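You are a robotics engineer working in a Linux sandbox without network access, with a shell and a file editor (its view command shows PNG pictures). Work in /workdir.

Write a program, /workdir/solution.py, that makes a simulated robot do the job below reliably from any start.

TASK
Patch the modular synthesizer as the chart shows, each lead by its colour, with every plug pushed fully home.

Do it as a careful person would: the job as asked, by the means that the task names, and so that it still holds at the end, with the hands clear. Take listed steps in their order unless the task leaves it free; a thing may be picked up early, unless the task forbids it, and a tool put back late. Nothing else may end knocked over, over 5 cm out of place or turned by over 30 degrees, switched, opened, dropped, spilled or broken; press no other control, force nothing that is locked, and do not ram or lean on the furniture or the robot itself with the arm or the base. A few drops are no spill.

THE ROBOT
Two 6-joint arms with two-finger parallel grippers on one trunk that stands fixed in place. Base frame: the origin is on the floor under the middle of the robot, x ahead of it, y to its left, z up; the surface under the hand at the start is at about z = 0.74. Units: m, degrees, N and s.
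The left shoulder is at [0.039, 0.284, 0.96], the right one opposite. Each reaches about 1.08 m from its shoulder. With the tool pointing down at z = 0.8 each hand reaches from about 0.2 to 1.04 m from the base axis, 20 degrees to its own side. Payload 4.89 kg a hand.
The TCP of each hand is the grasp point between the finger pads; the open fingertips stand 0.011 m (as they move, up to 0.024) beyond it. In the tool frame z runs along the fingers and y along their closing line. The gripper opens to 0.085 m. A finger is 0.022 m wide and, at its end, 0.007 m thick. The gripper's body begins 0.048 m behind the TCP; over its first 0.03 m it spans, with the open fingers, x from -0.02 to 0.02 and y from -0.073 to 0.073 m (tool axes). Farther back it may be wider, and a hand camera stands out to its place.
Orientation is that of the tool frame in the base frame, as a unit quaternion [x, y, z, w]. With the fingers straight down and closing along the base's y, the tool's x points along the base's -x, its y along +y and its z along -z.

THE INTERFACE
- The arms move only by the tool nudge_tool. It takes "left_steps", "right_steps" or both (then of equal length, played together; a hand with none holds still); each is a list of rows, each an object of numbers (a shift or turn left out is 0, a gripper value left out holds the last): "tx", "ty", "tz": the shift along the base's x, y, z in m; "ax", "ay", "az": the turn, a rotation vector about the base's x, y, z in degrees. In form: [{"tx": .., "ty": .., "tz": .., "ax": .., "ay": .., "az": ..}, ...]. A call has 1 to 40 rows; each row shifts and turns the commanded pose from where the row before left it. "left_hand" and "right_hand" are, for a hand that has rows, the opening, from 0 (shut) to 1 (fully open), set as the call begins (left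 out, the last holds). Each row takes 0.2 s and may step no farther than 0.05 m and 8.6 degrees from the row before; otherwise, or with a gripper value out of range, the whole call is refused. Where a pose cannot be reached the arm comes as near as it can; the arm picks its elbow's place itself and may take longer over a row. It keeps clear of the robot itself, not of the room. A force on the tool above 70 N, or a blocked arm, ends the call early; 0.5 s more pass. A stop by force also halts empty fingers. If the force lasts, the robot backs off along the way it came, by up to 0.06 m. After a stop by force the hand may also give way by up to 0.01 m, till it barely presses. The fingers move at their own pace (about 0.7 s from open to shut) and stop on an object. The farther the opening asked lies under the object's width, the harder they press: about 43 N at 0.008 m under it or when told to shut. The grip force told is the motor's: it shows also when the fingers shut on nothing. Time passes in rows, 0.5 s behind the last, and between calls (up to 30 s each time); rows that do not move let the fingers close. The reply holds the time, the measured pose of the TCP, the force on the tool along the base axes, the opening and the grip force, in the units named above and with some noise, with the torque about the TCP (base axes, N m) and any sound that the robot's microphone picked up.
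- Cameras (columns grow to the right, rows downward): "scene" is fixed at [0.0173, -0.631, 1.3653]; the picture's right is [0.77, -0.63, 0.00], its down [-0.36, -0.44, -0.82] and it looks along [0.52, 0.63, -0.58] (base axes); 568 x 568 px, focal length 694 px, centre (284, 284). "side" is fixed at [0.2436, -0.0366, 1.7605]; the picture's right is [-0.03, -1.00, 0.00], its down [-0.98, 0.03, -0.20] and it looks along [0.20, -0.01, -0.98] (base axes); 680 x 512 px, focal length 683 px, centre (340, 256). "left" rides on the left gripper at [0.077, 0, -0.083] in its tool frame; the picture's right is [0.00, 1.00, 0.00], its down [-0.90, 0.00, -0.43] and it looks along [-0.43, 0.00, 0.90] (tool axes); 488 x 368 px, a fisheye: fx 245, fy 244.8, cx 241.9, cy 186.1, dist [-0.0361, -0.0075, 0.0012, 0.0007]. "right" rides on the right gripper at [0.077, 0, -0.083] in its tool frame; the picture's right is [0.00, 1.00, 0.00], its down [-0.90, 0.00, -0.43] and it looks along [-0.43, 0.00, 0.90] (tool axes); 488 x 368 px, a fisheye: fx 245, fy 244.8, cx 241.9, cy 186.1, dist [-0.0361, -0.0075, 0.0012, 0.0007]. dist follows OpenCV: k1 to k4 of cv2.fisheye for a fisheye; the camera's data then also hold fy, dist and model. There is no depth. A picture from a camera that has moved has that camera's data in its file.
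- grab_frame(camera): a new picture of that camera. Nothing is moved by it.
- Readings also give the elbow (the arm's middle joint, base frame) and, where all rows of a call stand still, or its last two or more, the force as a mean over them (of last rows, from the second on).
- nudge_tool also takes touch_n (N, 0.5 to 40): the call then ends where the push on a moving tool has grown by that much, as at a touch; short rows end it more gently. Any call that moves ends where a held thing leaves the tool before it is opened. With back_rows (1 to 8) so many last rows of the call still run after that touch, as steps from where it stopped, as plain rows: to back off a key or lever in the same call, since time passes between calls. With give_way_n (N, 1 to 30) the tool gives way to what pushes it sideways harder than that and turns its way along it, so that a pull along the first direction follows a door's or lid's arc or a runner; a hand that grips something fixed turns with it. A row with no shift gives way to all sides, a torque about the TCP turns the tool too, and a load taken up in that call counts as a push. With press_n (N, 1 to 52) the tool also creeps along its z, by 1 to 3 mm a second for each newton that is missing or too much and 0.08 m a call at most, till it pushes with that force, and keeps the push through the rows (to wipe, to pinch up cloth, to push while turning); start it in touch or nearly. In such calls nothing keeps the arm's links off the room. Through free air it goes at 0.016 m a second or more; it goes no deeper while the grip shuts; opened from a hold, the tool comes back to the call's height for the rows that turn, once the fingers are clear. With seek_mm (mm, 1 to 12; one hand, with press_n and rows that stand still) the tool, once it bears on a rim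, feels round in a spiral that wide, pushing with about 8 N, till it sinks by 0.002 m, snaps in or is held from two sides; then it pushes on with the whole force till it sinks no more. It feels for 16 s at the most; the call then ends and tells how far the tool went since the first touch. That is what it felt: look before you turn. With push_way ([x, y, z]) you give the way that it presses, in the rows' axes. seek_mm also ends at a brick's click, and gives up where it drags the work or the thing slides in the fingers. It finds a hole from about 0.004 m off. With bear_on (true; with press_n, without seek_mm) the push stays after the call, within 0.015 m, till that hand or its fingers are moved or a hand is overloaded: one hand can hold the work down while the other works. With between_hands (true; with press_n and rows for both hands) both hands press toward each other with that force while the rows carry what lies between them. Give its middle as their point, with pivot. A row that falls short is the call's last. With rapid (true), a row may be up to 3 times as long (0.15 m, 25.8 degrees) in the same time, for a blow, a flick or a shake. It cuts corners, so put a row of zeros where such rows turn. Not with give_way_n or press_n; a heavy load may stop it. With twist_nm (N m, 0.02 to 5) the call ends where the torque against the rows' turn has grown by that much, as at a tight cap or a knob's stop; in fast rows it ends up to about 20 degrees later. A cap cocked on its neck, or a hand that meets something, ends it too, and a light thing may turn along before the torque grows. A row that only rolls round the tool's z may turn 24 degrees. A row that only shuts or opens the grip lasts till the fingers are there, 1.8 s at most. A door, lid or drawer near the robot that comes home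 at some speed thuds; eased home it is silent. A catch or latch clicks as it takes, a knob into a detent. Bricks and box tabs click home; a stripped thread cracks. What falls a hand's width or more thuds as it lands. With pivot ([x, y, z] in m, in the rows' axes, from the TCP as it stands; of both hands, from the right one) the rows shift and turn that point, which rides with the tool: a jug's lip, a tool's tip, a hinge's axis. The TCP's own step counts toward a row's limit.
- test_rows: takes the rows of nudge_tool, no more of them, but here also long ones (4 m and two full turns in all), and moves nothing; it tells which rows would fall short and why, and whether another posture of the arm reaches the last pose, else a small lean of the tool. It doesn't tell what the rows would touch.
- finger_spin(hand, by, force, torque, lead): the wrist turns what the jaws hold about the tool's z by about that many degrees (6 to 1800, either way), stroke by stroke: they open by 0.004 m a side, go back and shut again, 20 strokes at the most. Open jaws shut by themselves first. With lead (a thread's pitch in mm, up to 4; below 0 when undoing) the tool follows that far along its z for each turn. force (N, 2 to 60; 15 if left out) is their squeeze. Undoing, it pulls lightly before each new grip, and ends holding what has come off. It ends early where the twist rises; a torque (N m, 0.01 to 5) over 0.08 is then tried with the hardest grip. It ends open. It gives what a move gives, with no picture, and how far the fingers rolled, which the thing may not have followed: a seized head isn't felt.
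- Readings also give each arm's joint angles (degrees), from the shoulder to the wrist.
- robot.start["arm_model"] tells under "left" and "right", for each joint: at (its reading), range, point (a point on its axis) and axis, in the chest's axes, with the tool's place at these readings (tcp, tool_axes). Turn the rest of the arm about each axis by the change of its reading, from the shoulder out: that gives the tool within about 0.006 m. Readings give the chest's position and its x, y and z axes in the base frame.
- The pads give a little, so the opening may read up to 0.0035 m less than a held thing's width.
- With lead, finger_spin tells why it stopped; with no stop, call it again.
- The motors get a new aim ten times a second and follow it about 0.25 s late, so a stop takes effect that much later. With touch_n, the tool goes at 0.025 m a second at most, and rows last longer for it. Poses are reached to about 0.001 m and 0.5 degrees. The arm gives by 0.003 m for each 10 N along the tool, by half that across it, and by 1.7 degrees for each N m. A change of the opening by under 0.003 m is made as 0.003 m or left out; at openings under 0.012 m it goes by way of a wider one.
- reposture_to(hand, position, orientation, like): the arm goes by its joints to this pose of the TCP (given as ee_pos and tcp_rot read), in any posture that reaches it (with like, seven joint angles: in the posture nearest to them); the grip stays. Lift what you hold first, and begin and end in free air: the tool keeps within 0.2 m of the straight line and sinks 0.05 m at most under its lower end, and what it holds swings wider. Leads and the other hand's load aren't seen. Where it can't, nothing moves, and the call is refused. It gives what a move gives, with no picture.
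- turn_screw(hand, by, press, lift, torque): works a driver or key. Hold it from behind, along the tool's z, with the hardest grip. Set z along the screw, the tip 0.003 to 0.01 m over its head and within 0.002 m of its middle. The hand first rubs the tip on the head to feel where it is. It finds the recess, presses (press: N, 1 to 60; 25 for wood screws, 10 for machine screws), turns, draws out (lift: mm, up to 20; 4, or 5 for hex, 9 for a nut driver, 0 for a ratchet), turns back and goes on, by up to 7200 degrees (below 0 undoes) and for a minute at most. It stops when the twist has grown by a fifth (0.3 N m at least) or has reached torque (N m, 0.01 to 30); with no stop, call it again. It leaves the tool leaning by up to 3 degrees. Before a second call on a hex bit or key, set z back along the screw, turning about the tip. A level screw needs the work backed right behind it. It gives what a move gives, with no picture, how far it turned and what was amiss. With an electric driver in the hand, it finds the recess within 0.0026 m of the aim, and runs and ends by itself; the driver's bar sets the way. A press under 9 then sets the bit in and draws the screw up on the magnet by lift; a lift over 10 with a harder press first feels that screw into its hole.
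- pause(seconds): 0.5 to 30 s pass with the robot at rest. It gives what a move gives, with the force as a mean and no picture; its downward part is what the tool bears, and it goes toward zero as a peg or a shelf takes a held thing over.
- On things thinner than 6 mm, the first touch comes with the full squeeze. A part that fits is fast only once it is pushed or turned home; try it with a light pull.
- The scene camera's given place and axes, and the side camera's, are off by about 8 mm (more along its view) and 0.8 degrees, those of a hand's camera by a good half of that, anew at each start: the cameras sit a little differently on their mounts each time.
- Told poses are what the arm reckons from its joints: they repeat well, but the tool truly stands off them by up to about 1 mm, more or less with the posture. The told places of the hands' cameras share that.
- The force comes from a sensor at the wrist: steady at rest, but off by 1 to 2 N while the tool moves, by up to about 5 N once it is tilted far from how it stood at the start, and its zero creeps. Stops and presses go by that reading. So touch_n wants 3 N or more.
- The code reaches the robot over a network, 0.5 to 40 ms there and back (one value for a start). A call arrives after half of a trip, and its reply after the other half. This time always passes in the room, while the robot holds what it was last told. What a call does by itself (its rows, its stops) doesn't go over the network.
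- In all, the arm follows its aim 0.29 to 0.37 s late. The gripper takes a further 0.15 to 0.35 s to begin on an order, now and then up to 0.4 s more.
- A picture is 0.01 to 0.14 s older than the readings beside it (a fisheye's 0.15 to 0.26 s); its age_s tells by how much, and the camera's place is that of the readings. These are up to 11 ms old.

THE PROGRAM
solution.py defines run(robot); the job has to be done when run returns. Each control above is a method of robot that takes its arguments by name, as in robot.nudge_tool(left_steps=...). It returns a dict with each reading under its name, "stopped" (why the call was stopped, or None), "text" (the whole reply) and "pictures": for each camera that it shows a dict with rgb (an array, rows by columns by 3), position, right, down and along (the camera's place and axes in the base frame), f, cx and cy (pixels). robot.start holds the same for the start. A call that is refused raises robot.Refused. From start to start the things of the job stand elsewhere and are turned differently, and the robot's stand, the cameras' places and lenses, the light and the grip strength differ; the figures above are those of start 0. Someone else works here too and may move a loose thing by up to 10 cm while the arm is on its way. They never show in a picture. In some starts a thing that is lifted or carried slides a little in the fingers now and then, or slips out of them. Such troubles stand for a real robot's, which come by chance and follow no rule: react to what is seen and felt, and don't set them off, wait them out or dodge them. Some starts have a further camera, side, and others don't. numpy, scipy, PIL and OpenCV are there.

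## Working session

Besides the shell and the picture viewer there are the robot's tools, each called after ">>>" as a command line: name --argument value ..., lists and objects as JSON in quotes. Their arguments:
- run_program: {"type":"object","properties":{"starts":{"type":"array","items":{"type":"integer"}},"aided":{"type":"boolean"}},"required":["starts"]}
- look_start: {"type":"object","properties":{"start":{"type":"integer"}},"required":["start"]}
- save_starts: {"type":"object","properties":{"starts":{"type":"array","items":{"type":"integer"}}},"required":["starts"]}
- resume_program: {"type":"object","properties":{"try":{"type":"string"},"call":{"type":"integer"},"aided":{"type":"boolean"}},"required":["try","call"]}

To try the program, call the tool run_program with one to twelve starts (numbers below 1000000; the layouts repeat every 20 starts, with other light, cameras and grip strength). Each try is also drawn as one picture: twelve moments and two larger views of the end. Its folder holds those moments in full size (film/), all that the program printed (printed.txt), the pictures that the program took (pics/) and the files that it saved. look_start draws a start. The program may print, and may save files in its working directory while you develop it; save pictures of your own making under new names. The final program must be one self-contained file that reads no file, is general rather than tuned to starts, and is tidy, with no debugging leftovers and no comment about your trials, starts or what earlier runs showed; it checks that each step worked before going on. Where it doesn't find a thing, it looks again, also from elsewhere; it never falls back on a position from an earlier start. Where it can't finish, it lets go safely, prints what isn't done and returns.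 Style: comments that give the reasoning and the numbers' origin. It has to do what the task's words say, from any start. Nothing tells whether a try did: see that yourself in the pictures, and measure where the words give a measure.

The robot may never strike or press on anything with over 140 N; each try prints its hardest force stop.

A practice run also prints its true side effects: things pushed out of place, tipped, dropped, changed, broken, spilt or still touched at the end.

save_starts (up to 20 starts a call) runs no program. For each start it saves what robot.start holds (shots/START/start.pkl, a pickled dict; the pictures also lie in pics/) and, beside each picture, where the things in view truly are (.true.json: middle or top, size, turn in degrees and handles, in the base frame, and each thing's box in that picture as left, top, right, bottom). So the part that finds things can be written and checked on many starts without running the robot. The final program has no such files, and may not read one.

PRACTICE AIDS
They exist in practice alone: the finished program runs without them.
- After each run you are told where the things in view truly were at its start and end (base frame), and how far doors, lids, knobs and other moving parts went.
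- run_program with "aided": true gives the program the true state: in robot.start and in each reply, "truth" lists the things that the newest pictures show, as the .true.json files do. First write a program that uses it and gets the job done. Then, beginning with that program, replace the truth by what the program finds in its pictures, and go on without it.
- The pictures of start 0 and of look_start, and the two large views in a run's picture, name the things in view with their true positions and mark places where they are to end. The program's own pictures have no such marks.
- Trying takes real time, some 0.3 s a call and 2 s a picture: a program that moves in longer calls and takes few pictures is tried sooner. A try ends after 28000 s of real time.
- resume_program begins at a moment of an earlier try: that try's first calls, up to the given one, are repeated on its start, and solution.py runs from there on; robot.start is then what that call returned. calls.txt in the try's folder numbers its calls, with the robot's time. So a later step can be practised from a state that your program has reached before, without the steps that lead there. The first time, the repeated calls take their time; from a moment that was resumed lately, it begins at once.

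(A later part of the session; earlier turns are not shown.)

```bash
cd /workdir && cat src/g_*.py; sed -n 1,230p src/h_job.py
```

```text
# --------------------------------------------------------------------- grasps
# A grasp is told by its slant, the angle from the fingers to the pin. At 45 degrees a lying
# plug can be taken from above and later stood upright without the hand touching the panel.

BEST_SLANT = 45
APPROACH = 0.045
PAD = np.array([[-0.011, finger_reach(0.012) - 0.038], [0.011, finger_reach(0.012)]])   # (x, z) of its corners


def plug_in_pads(slant, depth):
    """A plug in the tool frame: the pads' far corner `depth` beyond its axis, 3 mm of barrel left free."""
    a = np.radians(slant)
    pin, inward = np.array([np.sin(a), 0, np.cos(a)]), np.array([-np.cos(a), 0, np.sin(a)]) * np.sign(slant)
    corners = np.array([[x, 0, PAD[1, 1]] for x in PAD[:, 0]])
    deepest = corners[(corners @ inward).argmax()]
    # Fingers that lean back from the pin end up over the barrel's middle.
    ahead = max(((corners - deepest) @ pin).max() + 0.004, 0.008)
    return Plug(deepest - depth * inward + ahead * pin, -pin), inward


def slant_of(plug):
    return np.degrees(np.arctan2(-plug.back[0], -plug.back[2]))


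def gripped_length(plug):
    """How much of the barrel of a plug, given in the tool frame, lies between the pads."""
    axis = (plug.face + np.arange(0.0005, BARREL_LENGTH, 0.001)[:, None] * plug.back)[:, ::2]
    return 0.001 * ((axis > PAD[0]) & (axis < PAD[1])).all(1).sum()


def fit_to_insert(plug):
    """Whether a plug, given in the tool frame, can be pushed home as it is held."""
    free = min((np.array([x, 0, PAD[1, 1]]) - plug.face) @ plug.back for x in PAD[:, 0])
    return 30 < slant_of(plug) < 58 and gripped_length(plug) > 0.006 and free > 0.001


def grasps(hands, hand, plug, wish, width):
    """The free grasps of a plug, best first, as (cost, pose, way in, plug as it will be held).

    `wish` is the best way in. A hand may also come in skewed, to keep its knuckles off a
    bottle: the closing pads turn the plug into line.
    """
    roll, skew = (np.radians(g).reshape(-1, 1) for g in np.meshgrid(np.arange(-90, 91, 15), np.arange(-20, 21, 10)))
    ways_in = turn(roll * plug.back) @ unit(wish - (wish @ plug.back) * plug.back)
    backs = turn(skew * ways_in) @ plug.back
    frames = np.stack([backs, ways_in, np.cross(backs, ways_in)], -1)
    found = []
    for slant, awkward in ((BEST_SLANT, 0.0), (53, 0.2), (70, 1.0), (90, 1.0), (115, 1.3), (135, 1.6),
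                           (-45, 1.6), (-90, 1.4), (-135, 1.8)):
        for depth in (0.011, 0.008, 0.005, 0.004):
            own, inward = plug_in_pads(slant, depth)
            axes = frames @ np.array([own.back, inward, np.cross(own.back, inward)])
            points = plug.middle - axes @ own.middle
            cost = awkward - 60 * depth + 0.6 * np.abs(roll[:, 0]) + np.abs(skew[:, 0])
            above_table = placed(finger_points(width), points, axes)[..., 2].min(1) > TABLE_Z
            found += [(cost[k], (points[k], axes[k]), ways_in[k], own) for k in np.flatnonzero(above_table)]
    found = sorted(found, key=lambda grasp: grasp[0])[:300]
    if not found:
        return []
    points, axes, ways_in = map(np.array, zip(*[pose + (way_in,) for _, pose, way_in, _ in found]))
    closed, near, outside = (hands.margins({hand: (points - out * ways_in, axes)}, width) for out in (0, 0.012, APPROACH))
    # The fingertips all but graze the table, so room to spare is rewarded a little way out.
    roomy = np.minimum(np.minimum(near, outside), 0.012)
    free = [(grasp[0] - 50 * room,) + grasp[1:] for grasp, room, gap in zip(found, roomy, closed) if min(room, gap) > 0]
    return sorted(free, key=lambda grasp: grasp[0])


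def upright(own, yaw, tip):
    """The tool pose, facing `yaw`, that stands a held plug upright with its tip at `tip`."""
    R = aim(yaw, slant_of(own))
    return tip - R @ own.tip, R


def in_clear_view(points, p, R):
    """Whether the camera of a hand at this pose has the points in its picture, beside its fingers and their plug."""
    sight = np.einsum("...i,...ij->...j", unit(points - p - R @ CAMERA), R)
    return (sight @ CAMERA_AXIS > 0.62) & (np.abs(sight[..., 1]) > 0.25)


def body_evidence(view, colour, faces, backs, from_side):
    """For stacks of poses, spot by spot on the barrel and relief: above 0 on the colour, below 0 on plain background.

    Dark parts count neither way. Spots behind a finger, where the cord may cross in front, give NaN.
    """
    if ("body", colour) not in view.cache:
        share, clear = coloured(view, colour), cv2.dilate(view.free_range(), np.ones((3, 3))) > 0.3
        view.cache["body", colour] = (share - (1 - share) * ramp(view.rgb.max(-1), 0.4, 0.6) * clear).astype(np.float32)
    s, a = np.array([(s, a) for s in np.arange(0.001, 0.042, 0.002) for a in np.arange(-0.005, 0.006, 0.002)
                     if abs(a) < np.interp(s, [0.0239, 0.024, 0.035], [0.006, 0.0045, 0.0029])], np.float32).T[..., None]
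    rounding = np.sqrt(1 - (a / BARREL_RADIUS) ** 2) * (2 * s / BARREL_LENGTH - 1) * (s < BARREL_LENGTH)
    across, along, bulge = picture_axes(view, faces, backs)
    points = faces[:, None] + s * backs[:, None] + a * across[:, None] + rounding * (bulge * along)[:, None]
    # Each spot counts by the area that it covers in the picture.
    length = np.abs((backs * along).sum(-1)) + 0.3 * bulge[:, 0] / BARREL_RADIUS
    distance = np.linalg.norm(faces + BARREL_LENGTH / 2 * backs - view.eye, axis=1)
    evidence = (length * (distance.mean() / distance) ** 2)[:, None] * view.sample(view.cache["body", colour], points)
    return np.where(view.sees(points), evidence, np.nan) if from_side else evidence


def pin_evidence(view, colour, faces, backs):
    """For stacks of poses: near 1 where an edge runs along each side of the bare metal pin; below 0 on a cord."""
    if "slope" not in view.cache:
        down, right = np.gradient(np.log(cv2.GaussianBlur(view.rgb.mean(-1), (0, 0), 0.7) + 0.15))
        view.cache["slope"] = (np.dstack([right, down]) / (np.hypot(right, down) + 0.06)[..., None]).astype(np.float32)
    across = picture_axes(view, faces, backs)[0]
    axis = faces[:, None] - np.linspace(0.003, PIN_LENGTH - 0.002, 7)[:, None] * backs[:, None]
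    along = unit(view.pixel(axis[:, 0]) - view.pixel(axis[:, -1]))[:, None]
    edges = []
    for side in (-PIN_RADIUS, PIN_RADIUS):
        slope = view.sample(view.cache["slope"], axis + side * across[:, None])
        edges.append(np.abs((slope * along[..., ::-1] * [1, -1]).sum(-1)) - np.abs((slope * along).sum(-1)))
    cord = ramp(view.sample(coloured(view, colour), axis), 0.5, 0.9)
    return ((np.minimum(*edges) + np.mean(edges, axis=0)) / 2 * (1 - cord) - cord).mean(1)


def find_held(views, colour, hand, own):
    """A held plug in the tool frame, sought round where it was.

    It mostly slides and turns in the pads' plane, but the soft pads also let it lean a few
    degrees out of it. The fingers hide most of the barrel, so the pin settles where the tip is.
    Of one camera's views the least favourable counts at each spot: a block of the same
    colour is not behind the plug in all of them.
    """
    def poses(x):
        backs = turn(x[:, 3:4] * [0, 1, 0]) @ unit(own.back * [1, 0, 1]) + x[:, 4:] * [0, 1, 0]
        return own.middle * [1, 0, 1] + x[:, :3] - BARREL_LENGTH / 2 * backs, unit(backs)

    def score(x):
        faces, backs = poses(x)
        # Between two looks it seldom slides over 4 mm or turns over 12 degrees, but it can.
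        moved = (x[:, 0] ** 2 + x[:, 2] ** 2) / 0.004 ** 2 + (x[:, 3] / 0.2) ** 2
        total = -0.02 * np.log1p(moved) - 0.01 * (x[:, 1] / 0.001) ** 2 - 0.01 * (x[:, 4] / 0.05) ** 2
        for camera in HANDS:
            bodies, pins = [], []
            for view in (view for view in views if view.hand == camera):
                p, R, _ = view.grippers[hand]
                plugs = (p + faces @ R.T).astype(np.float32), (backs @ R.T).astype(np.float32)
                bodies.append(body_evidence(view, colour, *plugs, camera != hand))
                pins.append(pin_evidence(view, colour, *plugs))
            total += np.nan_to_num(np.fmin.reduce(bodies)).mean(1) + 0.2 * np.mean(pins, axis=0)
        return total

    rough, _ = search(score, np.zeros(5), (0.014, 0, 0.014, 0.84, 0), (0.002, 0.0004, 0.002, 0.12, 0.02))
    best, value = search(score, rough, (0.0024, 0, 0.0024, 0.18, 0.06), (0.0012, 0.001, 0.0012, 0.06, 0.06))
    return Plug(*(v[0] for v in poses(best[None])), value)


# ------------------------------------------------------------------------ job

HANG_Z = 1.22       # a lead held this high clears the bottles with its lower plug
HOVER = 0.11        # a pin this far over its jack has the jack and the other hand's plug in view
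# How far (x, y, yaw) a thing is sought: on all the table within reach, and after a push of up to 10 cm.
ANYWHERE, MOVED = (0.25, 0.36, 48), (0.12, 0.12, 24)
HOME_FORCE = 22.0   # a plug snaps in at about 14 N
ARM_STIFFNESS = 3600.0      # N/m at the most, pushing down with the fingers at 45 degrees
# Yaws of a hand over the panel, inward from its fore-and-aft line. The outer ones serve for
# jacks so near the shoulder that the elbow would fold to its stop.
YAWS = np.array([20, 35, 5, 50, -10, 65, -25, 80, -40, 95, 110])
# A plug that is in, as an obstacle: with room for the start of its cord, and as a last resort without.
PLUG_SHAPES = (chain(0 * UP, 0.04 * UP, 0.007, 5),
               np.concatenate([chain(0 * UP, 0.02 * UP, 0.007, 3), chain(0.026 * UP, 0.032 * UP, 0.004, 2)]))
# A jack draws a pin in from about 1.5 mm off. Each stance gets three tries: one at the jack, and two
# beside it to cover an error that all pictures share, fore and aft first, which only one camera sees.
AIMS = np.concatenate([np.outer([0, 1, -1], off * heading(way)) for off, way in
                       ((0.0015, 180), (0.0015, 90), (0.003, 180), (0.003, 90), (0.003, 135), (0.003, 45))])


class Job:
    def __init__(self, robot):
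        self.hands = Hands(robot)
        self.synth = self.chart = self.lettering = None
        self.seated = {}        # jack: colour
        self.misses = {}        # jack: failed tries to enter it
        self.troubles = dict.fromkeys(LEAD_COLOURS, 0)
        self.laid_aside = dict.fromkeys(LEAD_COLOURS, 0)

    def jack_top(self, jack):
        return to_base(self.synth, on_panel(jack))

    def yaws(self, hand):
        return self.synth[2] - SIDE[hand] * YAWS

    def mind_plugs(self, but=None, shape=PLUG_SHAPES[0]):
        """Make the plugs that are in count as obstacles, and their cords as places to keep out of."""
        self.hands.fixtures = np.concatenate([NO_SPHERES] + [
            shape + np.append(self.jack_top(jack), 0) for jack in self.seated if jack != but])
        ends = [[self.jack_top(jack) for jack in self.seated if self.seated[jack] == colour] for colour in LEAD_COLOURS]
        # A cord leaves its plugs 35 mm over the panel, and reaches half its free length from between them.
        self.hands.loops = np.reshape([np.append(np.mean(pair, axis=0) + 0.035 * UP, 0.11) for pair in ends if len(pair) == 2], (-1, 4))

    def park(self, hand):
        self.hands.must_go(hand, [(np.array([x, y * SIDE[hand], 1.10]), aim(0, 0)) for y in (0.52, 0.42) for x in (0.40, 0.32)])

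    # ---- looking round

    def overview(self, attempt=0):
        """Six pictures of the table and the chart; those from outside show how low the things at its ends are.

        Each further attempt looks from somewhere else.
        """
        views, shift = [], ((0, 0, 0), (0.05, 0.04, 0.05), (-0.05, -0.04, 0.03))[attempt % 3]
        for x, y, z, yaw, lean in ((0.42, 0.60, 1.08, 90, -5), (0.48, 0.28, 1.05, 0, -20), (0.45, 0.17, 1.10, 0, 20)):
            for hand in HANDS:
                self.hands.must_go(hand, [(np.array([x, y * SIDE[hand], z + up]) + shift, aim(-SIDE[hand] * yaw, lean))
                                          for up in (0, 0.06, 0.12)], FULL_OPEN)
            views += [self.hands.look(hand) for hand in HANDS]
        return views

    def set_up(self, attempt):
        """Find the synthesizer and the chart, calibrate both cameras and return what the chart says."""
        hands = self.hands
        views = self.overview(attempt)
        for hand in HANDS:
            balance_colours(hands.lenses[hand], [view for view in views if view.hand == hand])
        for view in views:
            view.refresh()
        self.synth, synth_score = locate(views[2:], synth_pattern(), (0.55, 0, 0), ANYWHERE)
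        self.chart, chart_score = locate(views[2:], chart_pattern(), (0.7, 0, 0), ANYWHERE)
        # Before calibration the right places score 0.45 to 0.85; the jacks and the chart's dots confirm them.
        if min(synth_score, chart_score) < 0.3:
            raise Trouble("did not find the synthesizer and the chart")
        hands.room = Room(views, self.synth, self.chart)
        for hand in HANDS:
            views += self.calibrate(hand)
        for view in views:
            view.refresh()
        self.chart, _ = locate(views[2:6], chart_pattern(), self.chart, (0.015, 0.015, 8))
        patch = read_chart(views, self.chart)
        if not patch:
            raise Trouble("could not read the chart")
        return patch

    def calibrate(self, hand):
        """Find how the camera sits on its mount, from the jacks' rings seen from six sides."""
        self.park(OTHER[hand])
        middle, views = to_base(self.synth, [-0.025, 0, PANEL_HEIGHT]), []
        for yaw, lean in ((0, -25), (60, -10), (0, 15), (-35, 40), (-85, 25), (-85, -15)):
            views += self.hands.look_from(hand, [viewpoint(middle, self.synth[2] + SIDE[hand] * yaw, lean + more, distance)
                                                 for more in (0, 15) for distance in (0.23, 0.28)])
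        if len(views) < 4:
            raise Trouble(f"no room for the {hand} hand to look at the panel")
        self.synth, _ = locate(views, synth_pattern(), self.synth, MOVED)
        for reach in (0.022, 0.006, 0.004):
            self.synth, agree = fit_panel(views, self.synth, JACKS, reach, [self.hands.lenses[hand]])
            for view in views:
                view.refresh()
        if agree < 0.75 * len(JACKS) * len(views):
            raise Trouble(f"the {hand} camera did not make out the jacks")
        self.hands.room.synth, self.lettering = self.synth, Lettering(views, self.synth)
        return views

    def track_synth(self, views, spread=MOVED):
        """Find the synthesizer again, in case it was moved, and refine its place on the empty jacks."""
        rough, _ = locate(views, synth_pattern(), self.synth, spread)
        place, score = max((self.lettering.locate(views, middle) for middle in (self.synth, rough)), key=lambda found: found[1])
        # In full view the right place scores about 0.5 and the best wrong one 0.25. Half a view
        # will do where it only confirms that nothing has moved.
        unmoved = (np.abs(place - self.synth) < (0.004, 0.004, 1.0)).all()
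        if score < (0.15 if unmoved else 0.27):
            raise Trouble("lost sight of the synthesizer")
        empty = [jack for jack in JACKS if jack not in self.seated]
        self.synth = self.hands.room.synth = fit_panel(views, place, empty, 0.003)[0]
        self.mind_plugs()

    def survey(self, attempt):
        """Look at the whole table afresh, since anything loose may have been moved."""
        views = self.overview(attempt)
        self.track_synth(views[2:], ANYWHERE if attempt else MOVED)
        place, score = locate(views[2:], chart_pattern(), self.chart, MOVED)
        if score > likeness(views[2:], chart_pattern(), self.chart[None])[0] + 0.15:
            self.chart = place
        self.hands.room = Room(views, self.synth, self.chart)
        return views

    # ---- taking a lead

    def take(self, hand, colour, plug, options, width, stand_off=APPROACH, avoid=NO_SPHERES):
        """Close the hand on a plug, after a last look from just outside the grasp. Returns the force read there.

        The hand keeps out of the spheres to `avoid` till it is `stand_off` from the grasp.
        """
        hands = self.hands
        for _, (p, R), way_in, own in options[:12] + options[12::8]:
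            if hands.go(hand, [(p - stand_off * way_in, R)], width, [(p, R)], avoid):
                break
        else:
            raise Trouble(f"no free way to the {colour} plug")
        if stand_off > APPROACH:
            hands.follow(hand, [(p - APPROACH * way_in, R)], step=0.015)
        # A hanging plug creeps by some millimetres as its cord relaxes.
        steps = np.stack(np.meshgrid(np.arange(-8, 9), np.arange(-8, 9)), -1).reshape(-1, 2)
        drifts = 0.001 * steps @ np.linalg.svd(way_in[None])[2][1:]
        scores = plug_score([hands.look(hand)], colour, plug.face + drifts, np.tile(plug.back, (len(drifts), 1)))
        best = (scores - 0.04 * np.linalg.norm(steps, axis=1)).argmax()
        if scores[best] > 0.35:
            if steps[best].any():
                hands.shift(hand, drifts[best], 0.01)
            rest = hands.force(hand)
            hands.shift(hand, APPROACH * way_in, 0.005, touch_n=8)
            hands.wait(hand, 1.0, 0.0)
            if 0.010 < hands.width(hand) < 0.014:
                hands.held[hand] = own
                return rest
            hands.release(hand, width)
        hands.shift(hand, p - stand_off * way_in - hands.pose(hand)[0], 0.01)
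        raise Trouble(f"the {hand} hand missed the {colour} plug" if scores[best] > 0.35 else f"the {colour} plug has moved")

    def pick(self, colour, attempt):
        """Find a loose plug of this colour, take it and lift it; or clear away a lead that lies on it."""
        hands = self.hands
        views = self.survey(attempt)
        # A lead that slipped may lie on the panel, on a block or in the other leads' loops.
        rough = [plug for plug in find_plugs(views, colour, (0.1, -0.7, TABLE_Z + 0.002), (0.9, 0.7, TABLE_Z + (0.17 if attempt else 0.07)))
                 if to_own(self.chart, plug.middle)[0] < 0 or abs(to_own(self.chart, plug.middle)[1]) > CHART_HALF_WIDTH]
        for guess in rough[:3]:
            near = "left" if guess.middle[1] > 0 else "right"
            self.park(OTHER[near])
            close = []
            for yaw, lean in ((-70, 5), (70, 5), (0, -35)):
                close += hands.look_from(near, [viewpoint(guess.middle, yaw + 20 * (attempt % 3), lean + more, distance)
                                                for more in (0, 15) for distance in (0.2, 0.24, 0.28, 0.33)], NARROW)
            if len(close) < 2:
                continue
            # A lead that lies on this one would ride up on it, and might spring off the table.
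            movable = [other for other in LEAD_COLOURS if other not in (colour, *self.seated.values()) and self.laid_aside[other] < 2]
            upper = lead_on_top(close, colour, movable, guess.middle)
            if upper:
                return self.clear_away(upper, attempt)
            plugs = [settled(plug) for plug in find_plugs(close, colour, guess.middle - [0.12, 0.12, 0.02], guess.middle + [0.12, 0.12, 0.03])
                     if plug.score > (0.8 if attempt < 2 else 0.55)]
            hands.room = Room(views + close, self.synth, self.chart)
            for hand in (near, OTHER[near]):
                self.park(OTHER[hand])
                choices = [(options[0][0] + 5 * crowding(close, plug) - 3 * plug.score, plug, options)
                           for plug in plugs for options in [grasps(hands, hand, plug, -UP, NARROW)] if options]
                if choices:
                    # After a failure the other plug gets its turn.
                    _, plug, options = sorted(choices, key=lambda choice: choice[0])[attempt % len(choices)]
                    return self.lift(hand, self.take(hand, colour, plug, options, NARROW))
        raise Trouble(f"found no {colour} plug to take")

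    def clear_away(self, colour, attempt):
        self.laid_aside[colour] += 1
        try:
            self.pick(colour, attempt)
        finally:
            self.put_down(loose=True)

    def draw_up(self, hand, rest, limit):
        """Raise a held plug in 2 cm steps till its lead hangs free.

        If the cord holds it back with `limit` newtons, the hand comes down again and this returns False.
        """
        hands, (p, R) = self.hands, self.hands.pose(hand)
        goals = [(np.append(p[:2] + share * (self.hang_pose(hand)[0] - p)[:2], z), axes)
                 for share in (0, 0.5, 1) for axes in (R, aim(0, 0)) for z in (HANG_Z - 0.06, HANG_Z - 0.1)]
        way = next(filter(None, (hands.route(hand, goal) for goal in goals)), None)
        if not way:
            raise Trouble(f"no free way up for the {hand} hand")
        steps = list(zip(*poses_along((p, R), way, 0.02, 6)))
        for k, pose in enumerate(steps):
            hands.follow(hand, [pose])
            if np.linalg.norm(hands.force(hand) - rest) > limit:
                hands.follow(hand, steps[k::-1])
                return False
        return True

    def draw_aside(self, hand, start):
        """Pull a plug that was taken at `start` flat along the case and out past its nearer end, as far as there is room."""
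        hands, (_, R) = self.hands, self.hands.pose(hand)
        back, left, height = to_own(self.synth, start)
        for out in np.arange(0.24, 0.05, -0.03):
            for rise in (0.03, 0.06, 0.09):
                for b in np.linspace(back, np.clip(back, -SYNTH_HALF[0], SYNTH_HALF[0]), 3):
                    end = to_base(self.synth, [b, left + np.copysign(out, left), height + rise])
```

```bash
cd /workdir && sed -n 231,614p src/h_job.py
```

```text
                    way = [(start + 0.03 * UP, R), (end, R)]
                    if hands.can_follow(hand, way):
                        hands.follow(hand, way[:1])
                        return hands.shift(hand, end - way[0][0], 0.005, touch_n=14)

    def lift(self, hand, rest):
        """Raise a lead; `rest` is the force that the hand reads with nothing pulling.

        A cord that is caught under the case comes out at about 7 N. Pulled upward, that levers
        the plug out of the fingers; pulled to the front, it swings the case round. A lead that
        is not on the table can only be caught in other leads, whose plugs come out at 7 N too.
        """
        start = self.hands.pose(hand)[0]
        on_table = start[2] < TABLE_Z + 0.04
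        if self.draw_up(hand, rest, 2.5 if on_table else 5):
            return
        if on_table:
            self.draw_aside(hand, start)
            if self.draw_up(hand, rest, 11):
                return
        self.hands.let_go(hand, WIDE)
        raise Trouble("the cord is caught")

    def hang_pose(self, hand, out=0.03, below=0.0, yaw=50):
        """A pose high in front of the synthesizer, `out` to the hand's own side and facing `yaw` inward."""
        x = np.clip(self.synth[0] - 0.17, 0.35, 0.42)
        return np.array([x, out * SIDE[hand], HANG_Z - below]), aim(-yaw * SIDE[hand], BEST_SLANT)

    def hang(self, hand):
        """Hold a lead up by one plug, in front of the synthesizer."""
        self.park(OTHER[hand])
        if self.hands.pose(hand)[0][2] < HANG_Z - 0.11:
            self.lift(hand, self.hands.force(hand))
        self.hands.must_go(hand, [self.hang_pose(hand)])

    def hand_over(self, holder):
        """With a plug in each hand, lower the other hand's to where it will hang and let it go there."""
        hands, other = self.hands, OTHER[holder]
        for out, below, yaw in ((0.09, 0.12, 35), (0.11, 0.12, 35), (0.11, 0.16, 60), (0.11, 0.08, 10)):
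            if hands.go_together({hand: self.hang_pose(hand, out, below, yaw) for hand in HANDS}):
                break
        for out, below in ((0.06, 0.2), (0.08, 0.16)):
            if hands.go_together({holder: self.hang_pose(holder), other: self.hang_pose(other, out, below, 35)}):
                break
        self.hands.let_go(other, WIDE)

    def take_hanging(self, hand, colour, attempt):
        """Take the plug that hangs from the other hand.

        The cord keeps some of its last bend, so it may bow out by 7 cm and the plug may point
        any way; end-on it is not recognised.
        """
        hands, views = self.hands, []
        top = hands.pose(OTHER[hand])[0] + 0.025 * heading(50 * SIDE[hand])
        guess = top + 0.025 * heading(50 * SIDE[hand]) - 0.25 * UP
        for yaw in (105, 35, 70, 130, 0):
            if not hands.go(hand, [viewpoint(guess, -SIDE[hand] * yaw, lean, d) for lean in (48, 60, 75) for d in (0.27, 0.24)],
                            WIDE, avoid=chain(top, top - 0.25 * UP, 0.08, 9)):
                continue
            hands.wait(hand, 2.0)
            views.append(hands.look(hand))
            plugs = find_plugs(views, colour, guess - 0.11, guess + 0.11)
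            if plugs and plugs[0].score > (0.8 if len(views) < 4 else 0.55):
                options = grasps(hands, hand, plugs[0], heading(-SIDE[hand] * (55, 95, 25)[attempt % 3]), WIDE)
                # The cord must rise clear of the gripper's back, or it gets round the gripper.
                rising = unit(top - plugs[0].middle)
                options.sort(key=lambda grasp: grasp[0] + 4 * max(0.7 + rising @ grasp[1][1][:, 0], 0))
                return self.take(hand, colour, plugs[0], options, WIDE, 0.1, chain(top, plugs[0].middle, 0.05, 12))
        raise Trouble(f"saw no {colour} plug hanging")

    def withdraw(self, hand):
        """Leave a plug that is in: back out of the cords' loops, then shut the fingers, since open ones hook a cord."""
        hands = self.hands
        hands.let_go(hand)
        p, R = hands.pose(hand)
        ways = [[(p - back * R[:, 2] + up * UP, R)] for back, up in ((0.09, 0), (0.05, 0.04), (0.02, 0.06))]
        for way in ways:
            if hands.can_follow(hand, way):
                hands.follow(hand, way, step=0.02)
                break
        hands.wait(hand, 1.0, 0.0)
        if hands.width(hand) > 0.001:       # they shut on a cord
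            hands.let_go(hand)

    def lay_out(self, hand):
        """Lower a hanging lead onto the most vacant strip of the table, the far plug first; False if none is in reach."""
        hands, own = self.hands, self.hands.held[hand]
        x, y, yaw = (g.ravel() for g in np.mgrid[0.3:0.76:0.02, -0.5:0.51:0.02, 0:360:30.0])
        spots, side = np.stack([x, y, 0 * x + TABLE_Z + 0.02], -1), np.sign(slant_of(own))
        axes, toward_cord = aim(yaw, slant_of(own) - 90 * side), side * heading(yaw)       # the plug is level
        vacant = np.min([hands.room.vacant_round(spots + s * toward_cord) for s in np.arange(0, 0.25, 0.04)], axis=0)
        cost = 0.06 * np.linalg.norm((spots - hands.pose(hand)[0])[:, :2], axis=1) - np.minimum(vacant, 0.07)
        best = np.array([k for k in np.argsort(cost)[:600] if vacant[k] > 0.015], int)
        low = spots[best] - axes[best] @ own.middle
        touching = low + 0.12 * toward_cord[best] + 0.24 * UP       # about here the lower plug meets the table
        high = touching * [1, 1, 0] + HANG_Z * UP
        free = np.min([hands.margins({hand: (p, axes[best])}, WIDE) for p in (high, touching, (touching + low) / 2, low)], axis=0) > 0.002
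        for k in np.flatnonzero(free)[:40:2]:
            way = [(p[k], axes[best[k]]) for p in (touching, low)]
            if hands.go(hand, [(high[k], axes[best[k]])], beyond=way):
                hands.wait(hand, 3.0)       # till the lead stops swinging
                hands.follow(hand, way, step=0.01)
                return True
        return False

    def put_down(self, loose=False):
        """Lower whatever plug is held to the table and let it go there; close by, unless its other end is loose too."""
        hands = self.hands
        if len(hands.held) == 2:
            self.hand_over("left")
        for hand in list(hands.held):
            self.park(OTHER[hand])
            p, R = hands.pose(hand)
            if not (loose and self.lay_out(hand)):
                front = to_base(self.synth, [-0.13, np.clip(to_own(self.synth, p)[1], -0.1, 0.1), 0])
                hands.go(hand, [(np.append(spot[:2], TABLE_Z + z), axes) for z in (0.05, 0.09) for spot in (p, front) for axes in (R, aim(0, 0))])
            hands.let_go(hand, WIDE)

    def grip_at(self, hand, jack):
        """Close the hand on the plug that stands in a jack; False if there is none."""
        hands, own = self.hands, plug_in_pads(BEST_SLANT, 0.011)[0]
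        self.mind_plugs(but=jack)
        for yaw in self.yaws(hand):
            p, R = upright(own, yaw, self.jack_top(jack) + (0.002 - PIN_LENGTH) * UP)
            if hands.margins({hand: (p[None], R[None])}, NARROW)[0] > 0 and hands.go(hand, [(p - 0.09 * R[:, 2], R)], NARROW, [(p, R)]):
                break
        else:
            raise Trouble("no free way to a plug in the panel")
        hands.shift(hand, 0.09 * R[:, 2], 0.005, touch_n=8)
        hands.wait(hand, 1.0, 0.0)
        if hands.width(hand) < 0.010:
            self.withdraw(hand)
            return False
        hands.held[hand] = own
        return True

    def unplug(self, hand, jack):
        """Draw a plug out of its jack, which takes about 7 N: less than the synthesizer weighs."""
        gripped = self.grip_at(hand, jack)
        del self.seated[jack]
        if gripped:
            self.hands.shift(hand, 0.03 * UP, 0.002)

    # ---- plugging in

    def stances(self, hand, jack):
        """Poses for both hands, best first, with this hand's pin over a jack and room to push it home.

        The other hand stands near enough to keep a lead between them slack, and its camera
        sees the pin from the side, clear of its own fingers. Once its own plug is in, it keeps
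        above the loops and away from the cord that rises from that plug.
        """
        hands, other, own = self.hands, OTHER[hand], self.hands.held[hand]
        k, j, bearing, apart = (g.ravel() for g in np.meshgrid(*[np.arange(len(YAWS))] * 2, (90, 70, 110, 50), (0.15, 0.18, 0.21)))
        tip = self.jack_top(jack) + HOVER * UP
        p, R = upright(own, self.yaws(hand)[k], tip)
        q, Q = p + apart[:, None] * heading(self.synth[2] + SIDE[other] * bearing), aim(self.yaws(other)[j], BEST_SLANT)
        if other in hands.held:
            fits = apart < 0.2
        else:
            q = q + 0.04 * UP
            fits = np.linalg.norm((q - self.jack_top(list(self.seated)[-1]))[:, :2], axis=1) > 0.07
        sideways = np.abs((unit(tip - q - Q @ CAMERA) * R[:, :, 1]).sum(1))
        use = np.flatnonzero(fits & in_clear_view(tip, q, Q) & (sideways > 0.55))
        p, R, q, Q = p[use], R[use], q[use], Q[use]
        home = p - (HOVER + PIN_LENGTH) * UP
        for shape in PLUG_SHAPES:
            self.mind_plugs(shape=shape)
            spare = np.minimum.reduce([hands.margins({hand: (points, R), other: (q, Q)}, pins=points is p)
                                       for points in (p, (p + home) / 2, home, home - RETREAT * R[:, :, 2])])
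            if spare.max() > 0:
                break
        cost = (0.1 * k + 0.04 * j + 10 * apart + 0.01 * np.abs(bearing - 90) - sideways)[use] - 30 * np.minimum(spare, 0.01)
        return [{hand: (p[n], R[n]), other: (q[n], Q[n])} for n in np.argsort(cost) if spare[n] > 0]

    def hover(self, hand, jack, attempt):
        """Take up a stance over a jack; after a trouble or three misses another one, whose errors will differ."""
        hands, other, stances = self.hands, OTHER[hand], self.stances(hand, jack)
        first = 7 * (attempt + self.misses.get(jack, 0) // 3) % max(len(stances), 1)
        stances = stances[first:] + stances[:first]
        for stance in stances[:6] + stances[6:60:4]:
            if hands.go_together(stance, {hand: stance[hand][0] - (HOVER + PIN_LENGTH) * UP, other: stance[other][0]}):
                return
        # An empty hand need not keep in step, and can go round.
        if stances and other not in hands.held:
            self.park(other)
            if hands.go(hand, [stances[0][hand]]) and hands.go(other, [stances[0][other]]):
                return
        raise Trouble("no room for both hands over the panel")

    def check_grips(self, colour, inserting):
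        """Look with both cameras at the panel, and at how each plug that both can see sits in its hand.

        A second look from 3.5 cm lower shows the plugs against another background.
        """
        hands, (p, R) = self.hands, self.hands.pose(inserting)
        views = [hands.look(hand) for hand in HANDS]
        hands.follow(inserting, [(p - 0.035 * UP, R)], step=0.02)
        views += [hands.look(hand) for hand in HANDS]
        self.track_synth(views)
        for hand, own in list(hands.held.items()):
            if hand == inserting or in_clear_view(own.carried(*hands.pose(hand)).middle, *hands.pose(OTHER[hand])):
                hands.held[hand] = find_held(views, colour, hand, own)

    def press(self, hand, jack, rest):
        """Push down in 2 mm steps till the plug is home or its pin bears on the panel; True if it snapped in."""
        hands, snapped = self.hands, False
        for _ in range(20):
            force = (hands.force(hand) - rest)[2]
            depth = self.jack_top(jack)[2] - hands.held[hand].carried(*hands.pose(hand)).tip[2]
            snapped |= "snap" in hands.reading["text"]
            if force > (HOME_FORCE if depth > 0.0025 else 9) or depth > PIN_LENGTH + 0.008:
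                break
            hands.shift(hand, -0.002 * UP, 0.001)
        # Ease off to a light push and no further, since any pull lifts the plug off its seat.
        for _ in range(2):
            hands.shift(hand, max((hands.force(hand) - rest)[2] - 3, 0) / ARM_STIFFNESS * UP, 0.002)
        return snapped

    def insert(self, hand, colour, jack):
        """One try to push a plug into its jack. A miss shifts it in the fingers, so the next try looks again."""
        hands, misses = self.hands, self.misses.get(jack, 0)
        own, (_, R) = hands.held[hand], hands.pose(hand)
        yaw = np.degrees(np.arctan2(-R[0, 1], R[1, 1]))
        p, R = upright(own, yaw, self.jack_top(jack) + AIMS[misses % len(AIMS)] + 0.004 * UP)
        hands.follow(hand, [(p + 0.07 * UP, R), (p + 0.012 * UP, R)], step=0.02)
        hands.follow(hand, [(p, R)], step=0.005)
        rest = hands.force(hand)
        hands.shift(hand, -0.007 * UP, 0.002)
        if self.press(hand, jack, rest):
            self.seated[jack] = colour
            self.withdraw(hand)
            self.mind_plugs()
        else:
            self.misses[jack] = misses + 1
            hands.follow(hand, [(p + 0.01 * UP, R)], step=0.004)
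            if self.misses[jack] % 9 == 0:      # something is amiss with the grip that the pictures don't show
                hands.follow(hand, [(p + HOVER * UP, R)], step=0.02)
                self.put_down(colour not in self.seated.values())

    # ---- the whole patch

    def advance(self, colour, jacks, attempt):
        """Take the next step for one lead, from whatever the hands hold and whatever is plugged in."""
        hands = self.hands
        jack_of = dict(zip(HANDS, jacks))
        waiting = [hand for hand in HANDS if jack_of[hand] not in self.seated]

        def ready():
            return [hand for hand in hands.held if fit_to_insert(hands.held[hand])]

        if set(waiting) <= set(ready()):
            # The poorer grip goes first, while it can still be mended without unplugging.
            hand, place = min(waiting, key=lambda hand: gripped_length(hands.held[hand])), self.synth
            self.hover(hand, jack_of[hand], attempt)
            self.check_grips(colour, hand)
            # If the synthesizer was moved, the stance has to be chosen anew.
            if set(waiting) <= set(ready()) and np.abs(self.synth - place)[:2].max() < 0.01:
                self.insert(hand, colour, jack_of[hand])
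            return
        # A new grip starts with a new stance and a try at the jack's middle.
        self.misses = {jack: count + -count % 3 for jack, count in self.misses.items()}
        if len(waiting) == 1:
            # The cord is too short to regrip one end while the other is in.
            self.put_down()
            self.survey(attempt)
            self.park(waiting[0])
            self.unplug(OTHER[waiting[0]], jack_of[OTHER[waiting[0]]])
        elif not hands.held:
            self.pick(colour, attempt)
        else:
            holder = (ready() or list(hands.held))[0]
            if OTHER[holder] in hands.held:
                self.hand_over(holder)
            self.hang(holder)
            self.take_hanging(OTHER[holder], colour, attempt)

    def patch(self, colour, jacks):
        """Plug in one lead, which takes four steps if nothing goes wrong."""
        for _ in range(60):
            if all(jack in self.seated for jack in jacks) or self.troubles[colour] == 12:
                break
            try:
                self.advance(colour, jacks, self.troubles[colour])
            except Trouble as trouble:
                print(f"{colour} lead: {trouble}")
                self.troubles[colour] += 1
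                for hand in HANDS:      # fingers that lost a plug may still have its cord
                    if hand not in self.hands.held and 0.001 < self.hands.width(hand) < 0.02:
                        self.hands.let_go(hand, WIDE)
                if self.troubles[colour] % 4 == 0:
                    self.put_down(colour not in self.seated.values())
        self.put_down(colour not in self.seated.values())

    def inspect(self, attempt):
        """Look at every plug that should be in. One that is not seen to be home is felt for and pushed again."""
        hands, views = self.hands, []
        hands.heard_pop = False
        self.survey(attempt)
        for hand in HANDS:
            self.park(OTHER[hand])
            for side, yaw in ((0.07, -40), (0.07, -10), (0.03, 20)):
                target = to_base(self.synth, [-0.025, SIDE[hand] * side, PANEL_HEIGHT])
                views += hands.look_from(hand, [viewpoint(target, self.synth[2] + SIDE[hand] * (yaw + more + 10 * attempt), lean, distance)
                                                for distance in (0.26, 0.28, 0.31) for lean in (35, 20) for more in (0, 15, -15)])
        if len(views) < 2:
            raise Trouble("no room to look at the plugs")
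        self.track_synth(views)
        for jack, colour in reversed(list(self.seated.items())):
            # A plug that has not snapped in stands 4 mm higher; one that has, reads about 1 mm.
            if standing_proud(views, colour, self.jack_top(jack)) > 0.003:
                hand = "left" if jack[0] < 3 else "right"
                self.park(OTHER[hand])
                if self.grip_at(hand, jack):
                    self.press(hand, jack, hands.force(hand))
                    self.withdraw(hand)
                else:
                    del self.seated[jack]
                self.mind_plugs()


def settled(plug):
    """A plug that is seen within 2.5 mm of lying flat on the table does lie flat."""
    rest = TABLE_Z + BARREL_RADIUS
    if plug.middle[2] > rest + 0.0025 or abs(plug.back[2]) > 0.2:
        return plug
    return Plug(np.append(plug.face[:2], rest), unit(plug.back * [1, 1, 0]), plug.score)


def crowding(views, plug):
    """The share of the spots where the fingers come down beside a plug that some cord covers."""
    across = unit(np.cross(UP, plug.back) + 1e-9)
    spots = np.array([plug.face + s * plug.back + a * side * across - 0.003 * UP
                      for s in np.arange(0.010, 0.03, 0.003) for a in np.arange(0.011, 0.03, 0.002) for side in (-1, 1)])
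    covered = [np.max([view.sample(coloured(view, colour), spots) for colour in LEAD_COLOURS], axis=0) for view in views]
    return float((np.median(covered, axis=0) > 0.3).mean())


def standing_proud(views, colour, jack_top):
    """How far the foot of the plug in a jack stands over the panel; infinite if no view shows it."""
    lifts, found = np.arange(-0.006, 0.02, 0.00025), []
    for view in views:
        toward = turn(np.outer([-0.35, 0, 0.35], UP)) @ unit((view.eye - jack_top) * [1, 1, 0])
        front = jack_top + BARREL_RADIUS * toward + lifts[:, None, None] * UP
        shares = {c: view.sample(coloured(view, c), front).mean(1) for c in LEAD_COLOURS}
        own = shares.pop(colour)
        if own[lifts > 0.012].mean() > 0.6 and np.max(list(shares.values())) < 0.45:      # else another lead is in the way
            # The foot is the sharpest edge where the colour sets in; edges below the panel are its print.
            edge = np.linalg.norm(ndimage.gaussian_filter1d(view.sample(view.rgb, front).mean(1), 3, 0, order=1), axis=1)
            found.append(lifts[(edge * ndimage.gaussian_filter1d(own, 12, order=1) * (lifts > -0.0015)).argmax()])
    return sorted(found)[(len(found) - 1) // 2] if found else np.inf     # a foot in shadow reads too high


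def run(robot):
    job, patch, checked = Job(robot), None, False
    try:
        for attempt in range(6):
            try:
                patch = patch or job.set_up(attempt)
                # The rear row comes first, while no plug stands in front of it.
                for colour, jacks in sorted(patch.items(), key=lambda item: [row for _, row in item[1]].count("front")):
                    job.patch(colour, jacks)
                    if job.hands.heard_pop:     # a plug may have been tugged out; more leads would bury its jack
                        break
                job.inspect(attempt)
                checked = len(job.seated) == 2 * len(patch)
                if checked:
                    break
            except Trouble as trouble:
                print(trouble)
        job.put_down()
        for hand in HANDS:
            job.park(hand)
    except (Trouble, robot.Refused) as trouble:
        print(f"stopped: {trouble}")
        for hand in list(job.hands.held):
            job.hands.release(hand, WIDE)
    if checked:
        print("Done: every lead is patched as the chart shows and was seen to be home.")
    elif patch:
        left = [colour for colour, jacks in patch.items() if any(jack not in job.seated for jack in jacks)]
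        print("Not done: " + (f"these leads are not in: {', '.join(left)}." if left else "not every plug was seen to be home."))
    else:
        print("Not done: no lead is patched, since the synthesizer or the chart could not be made out.")
```

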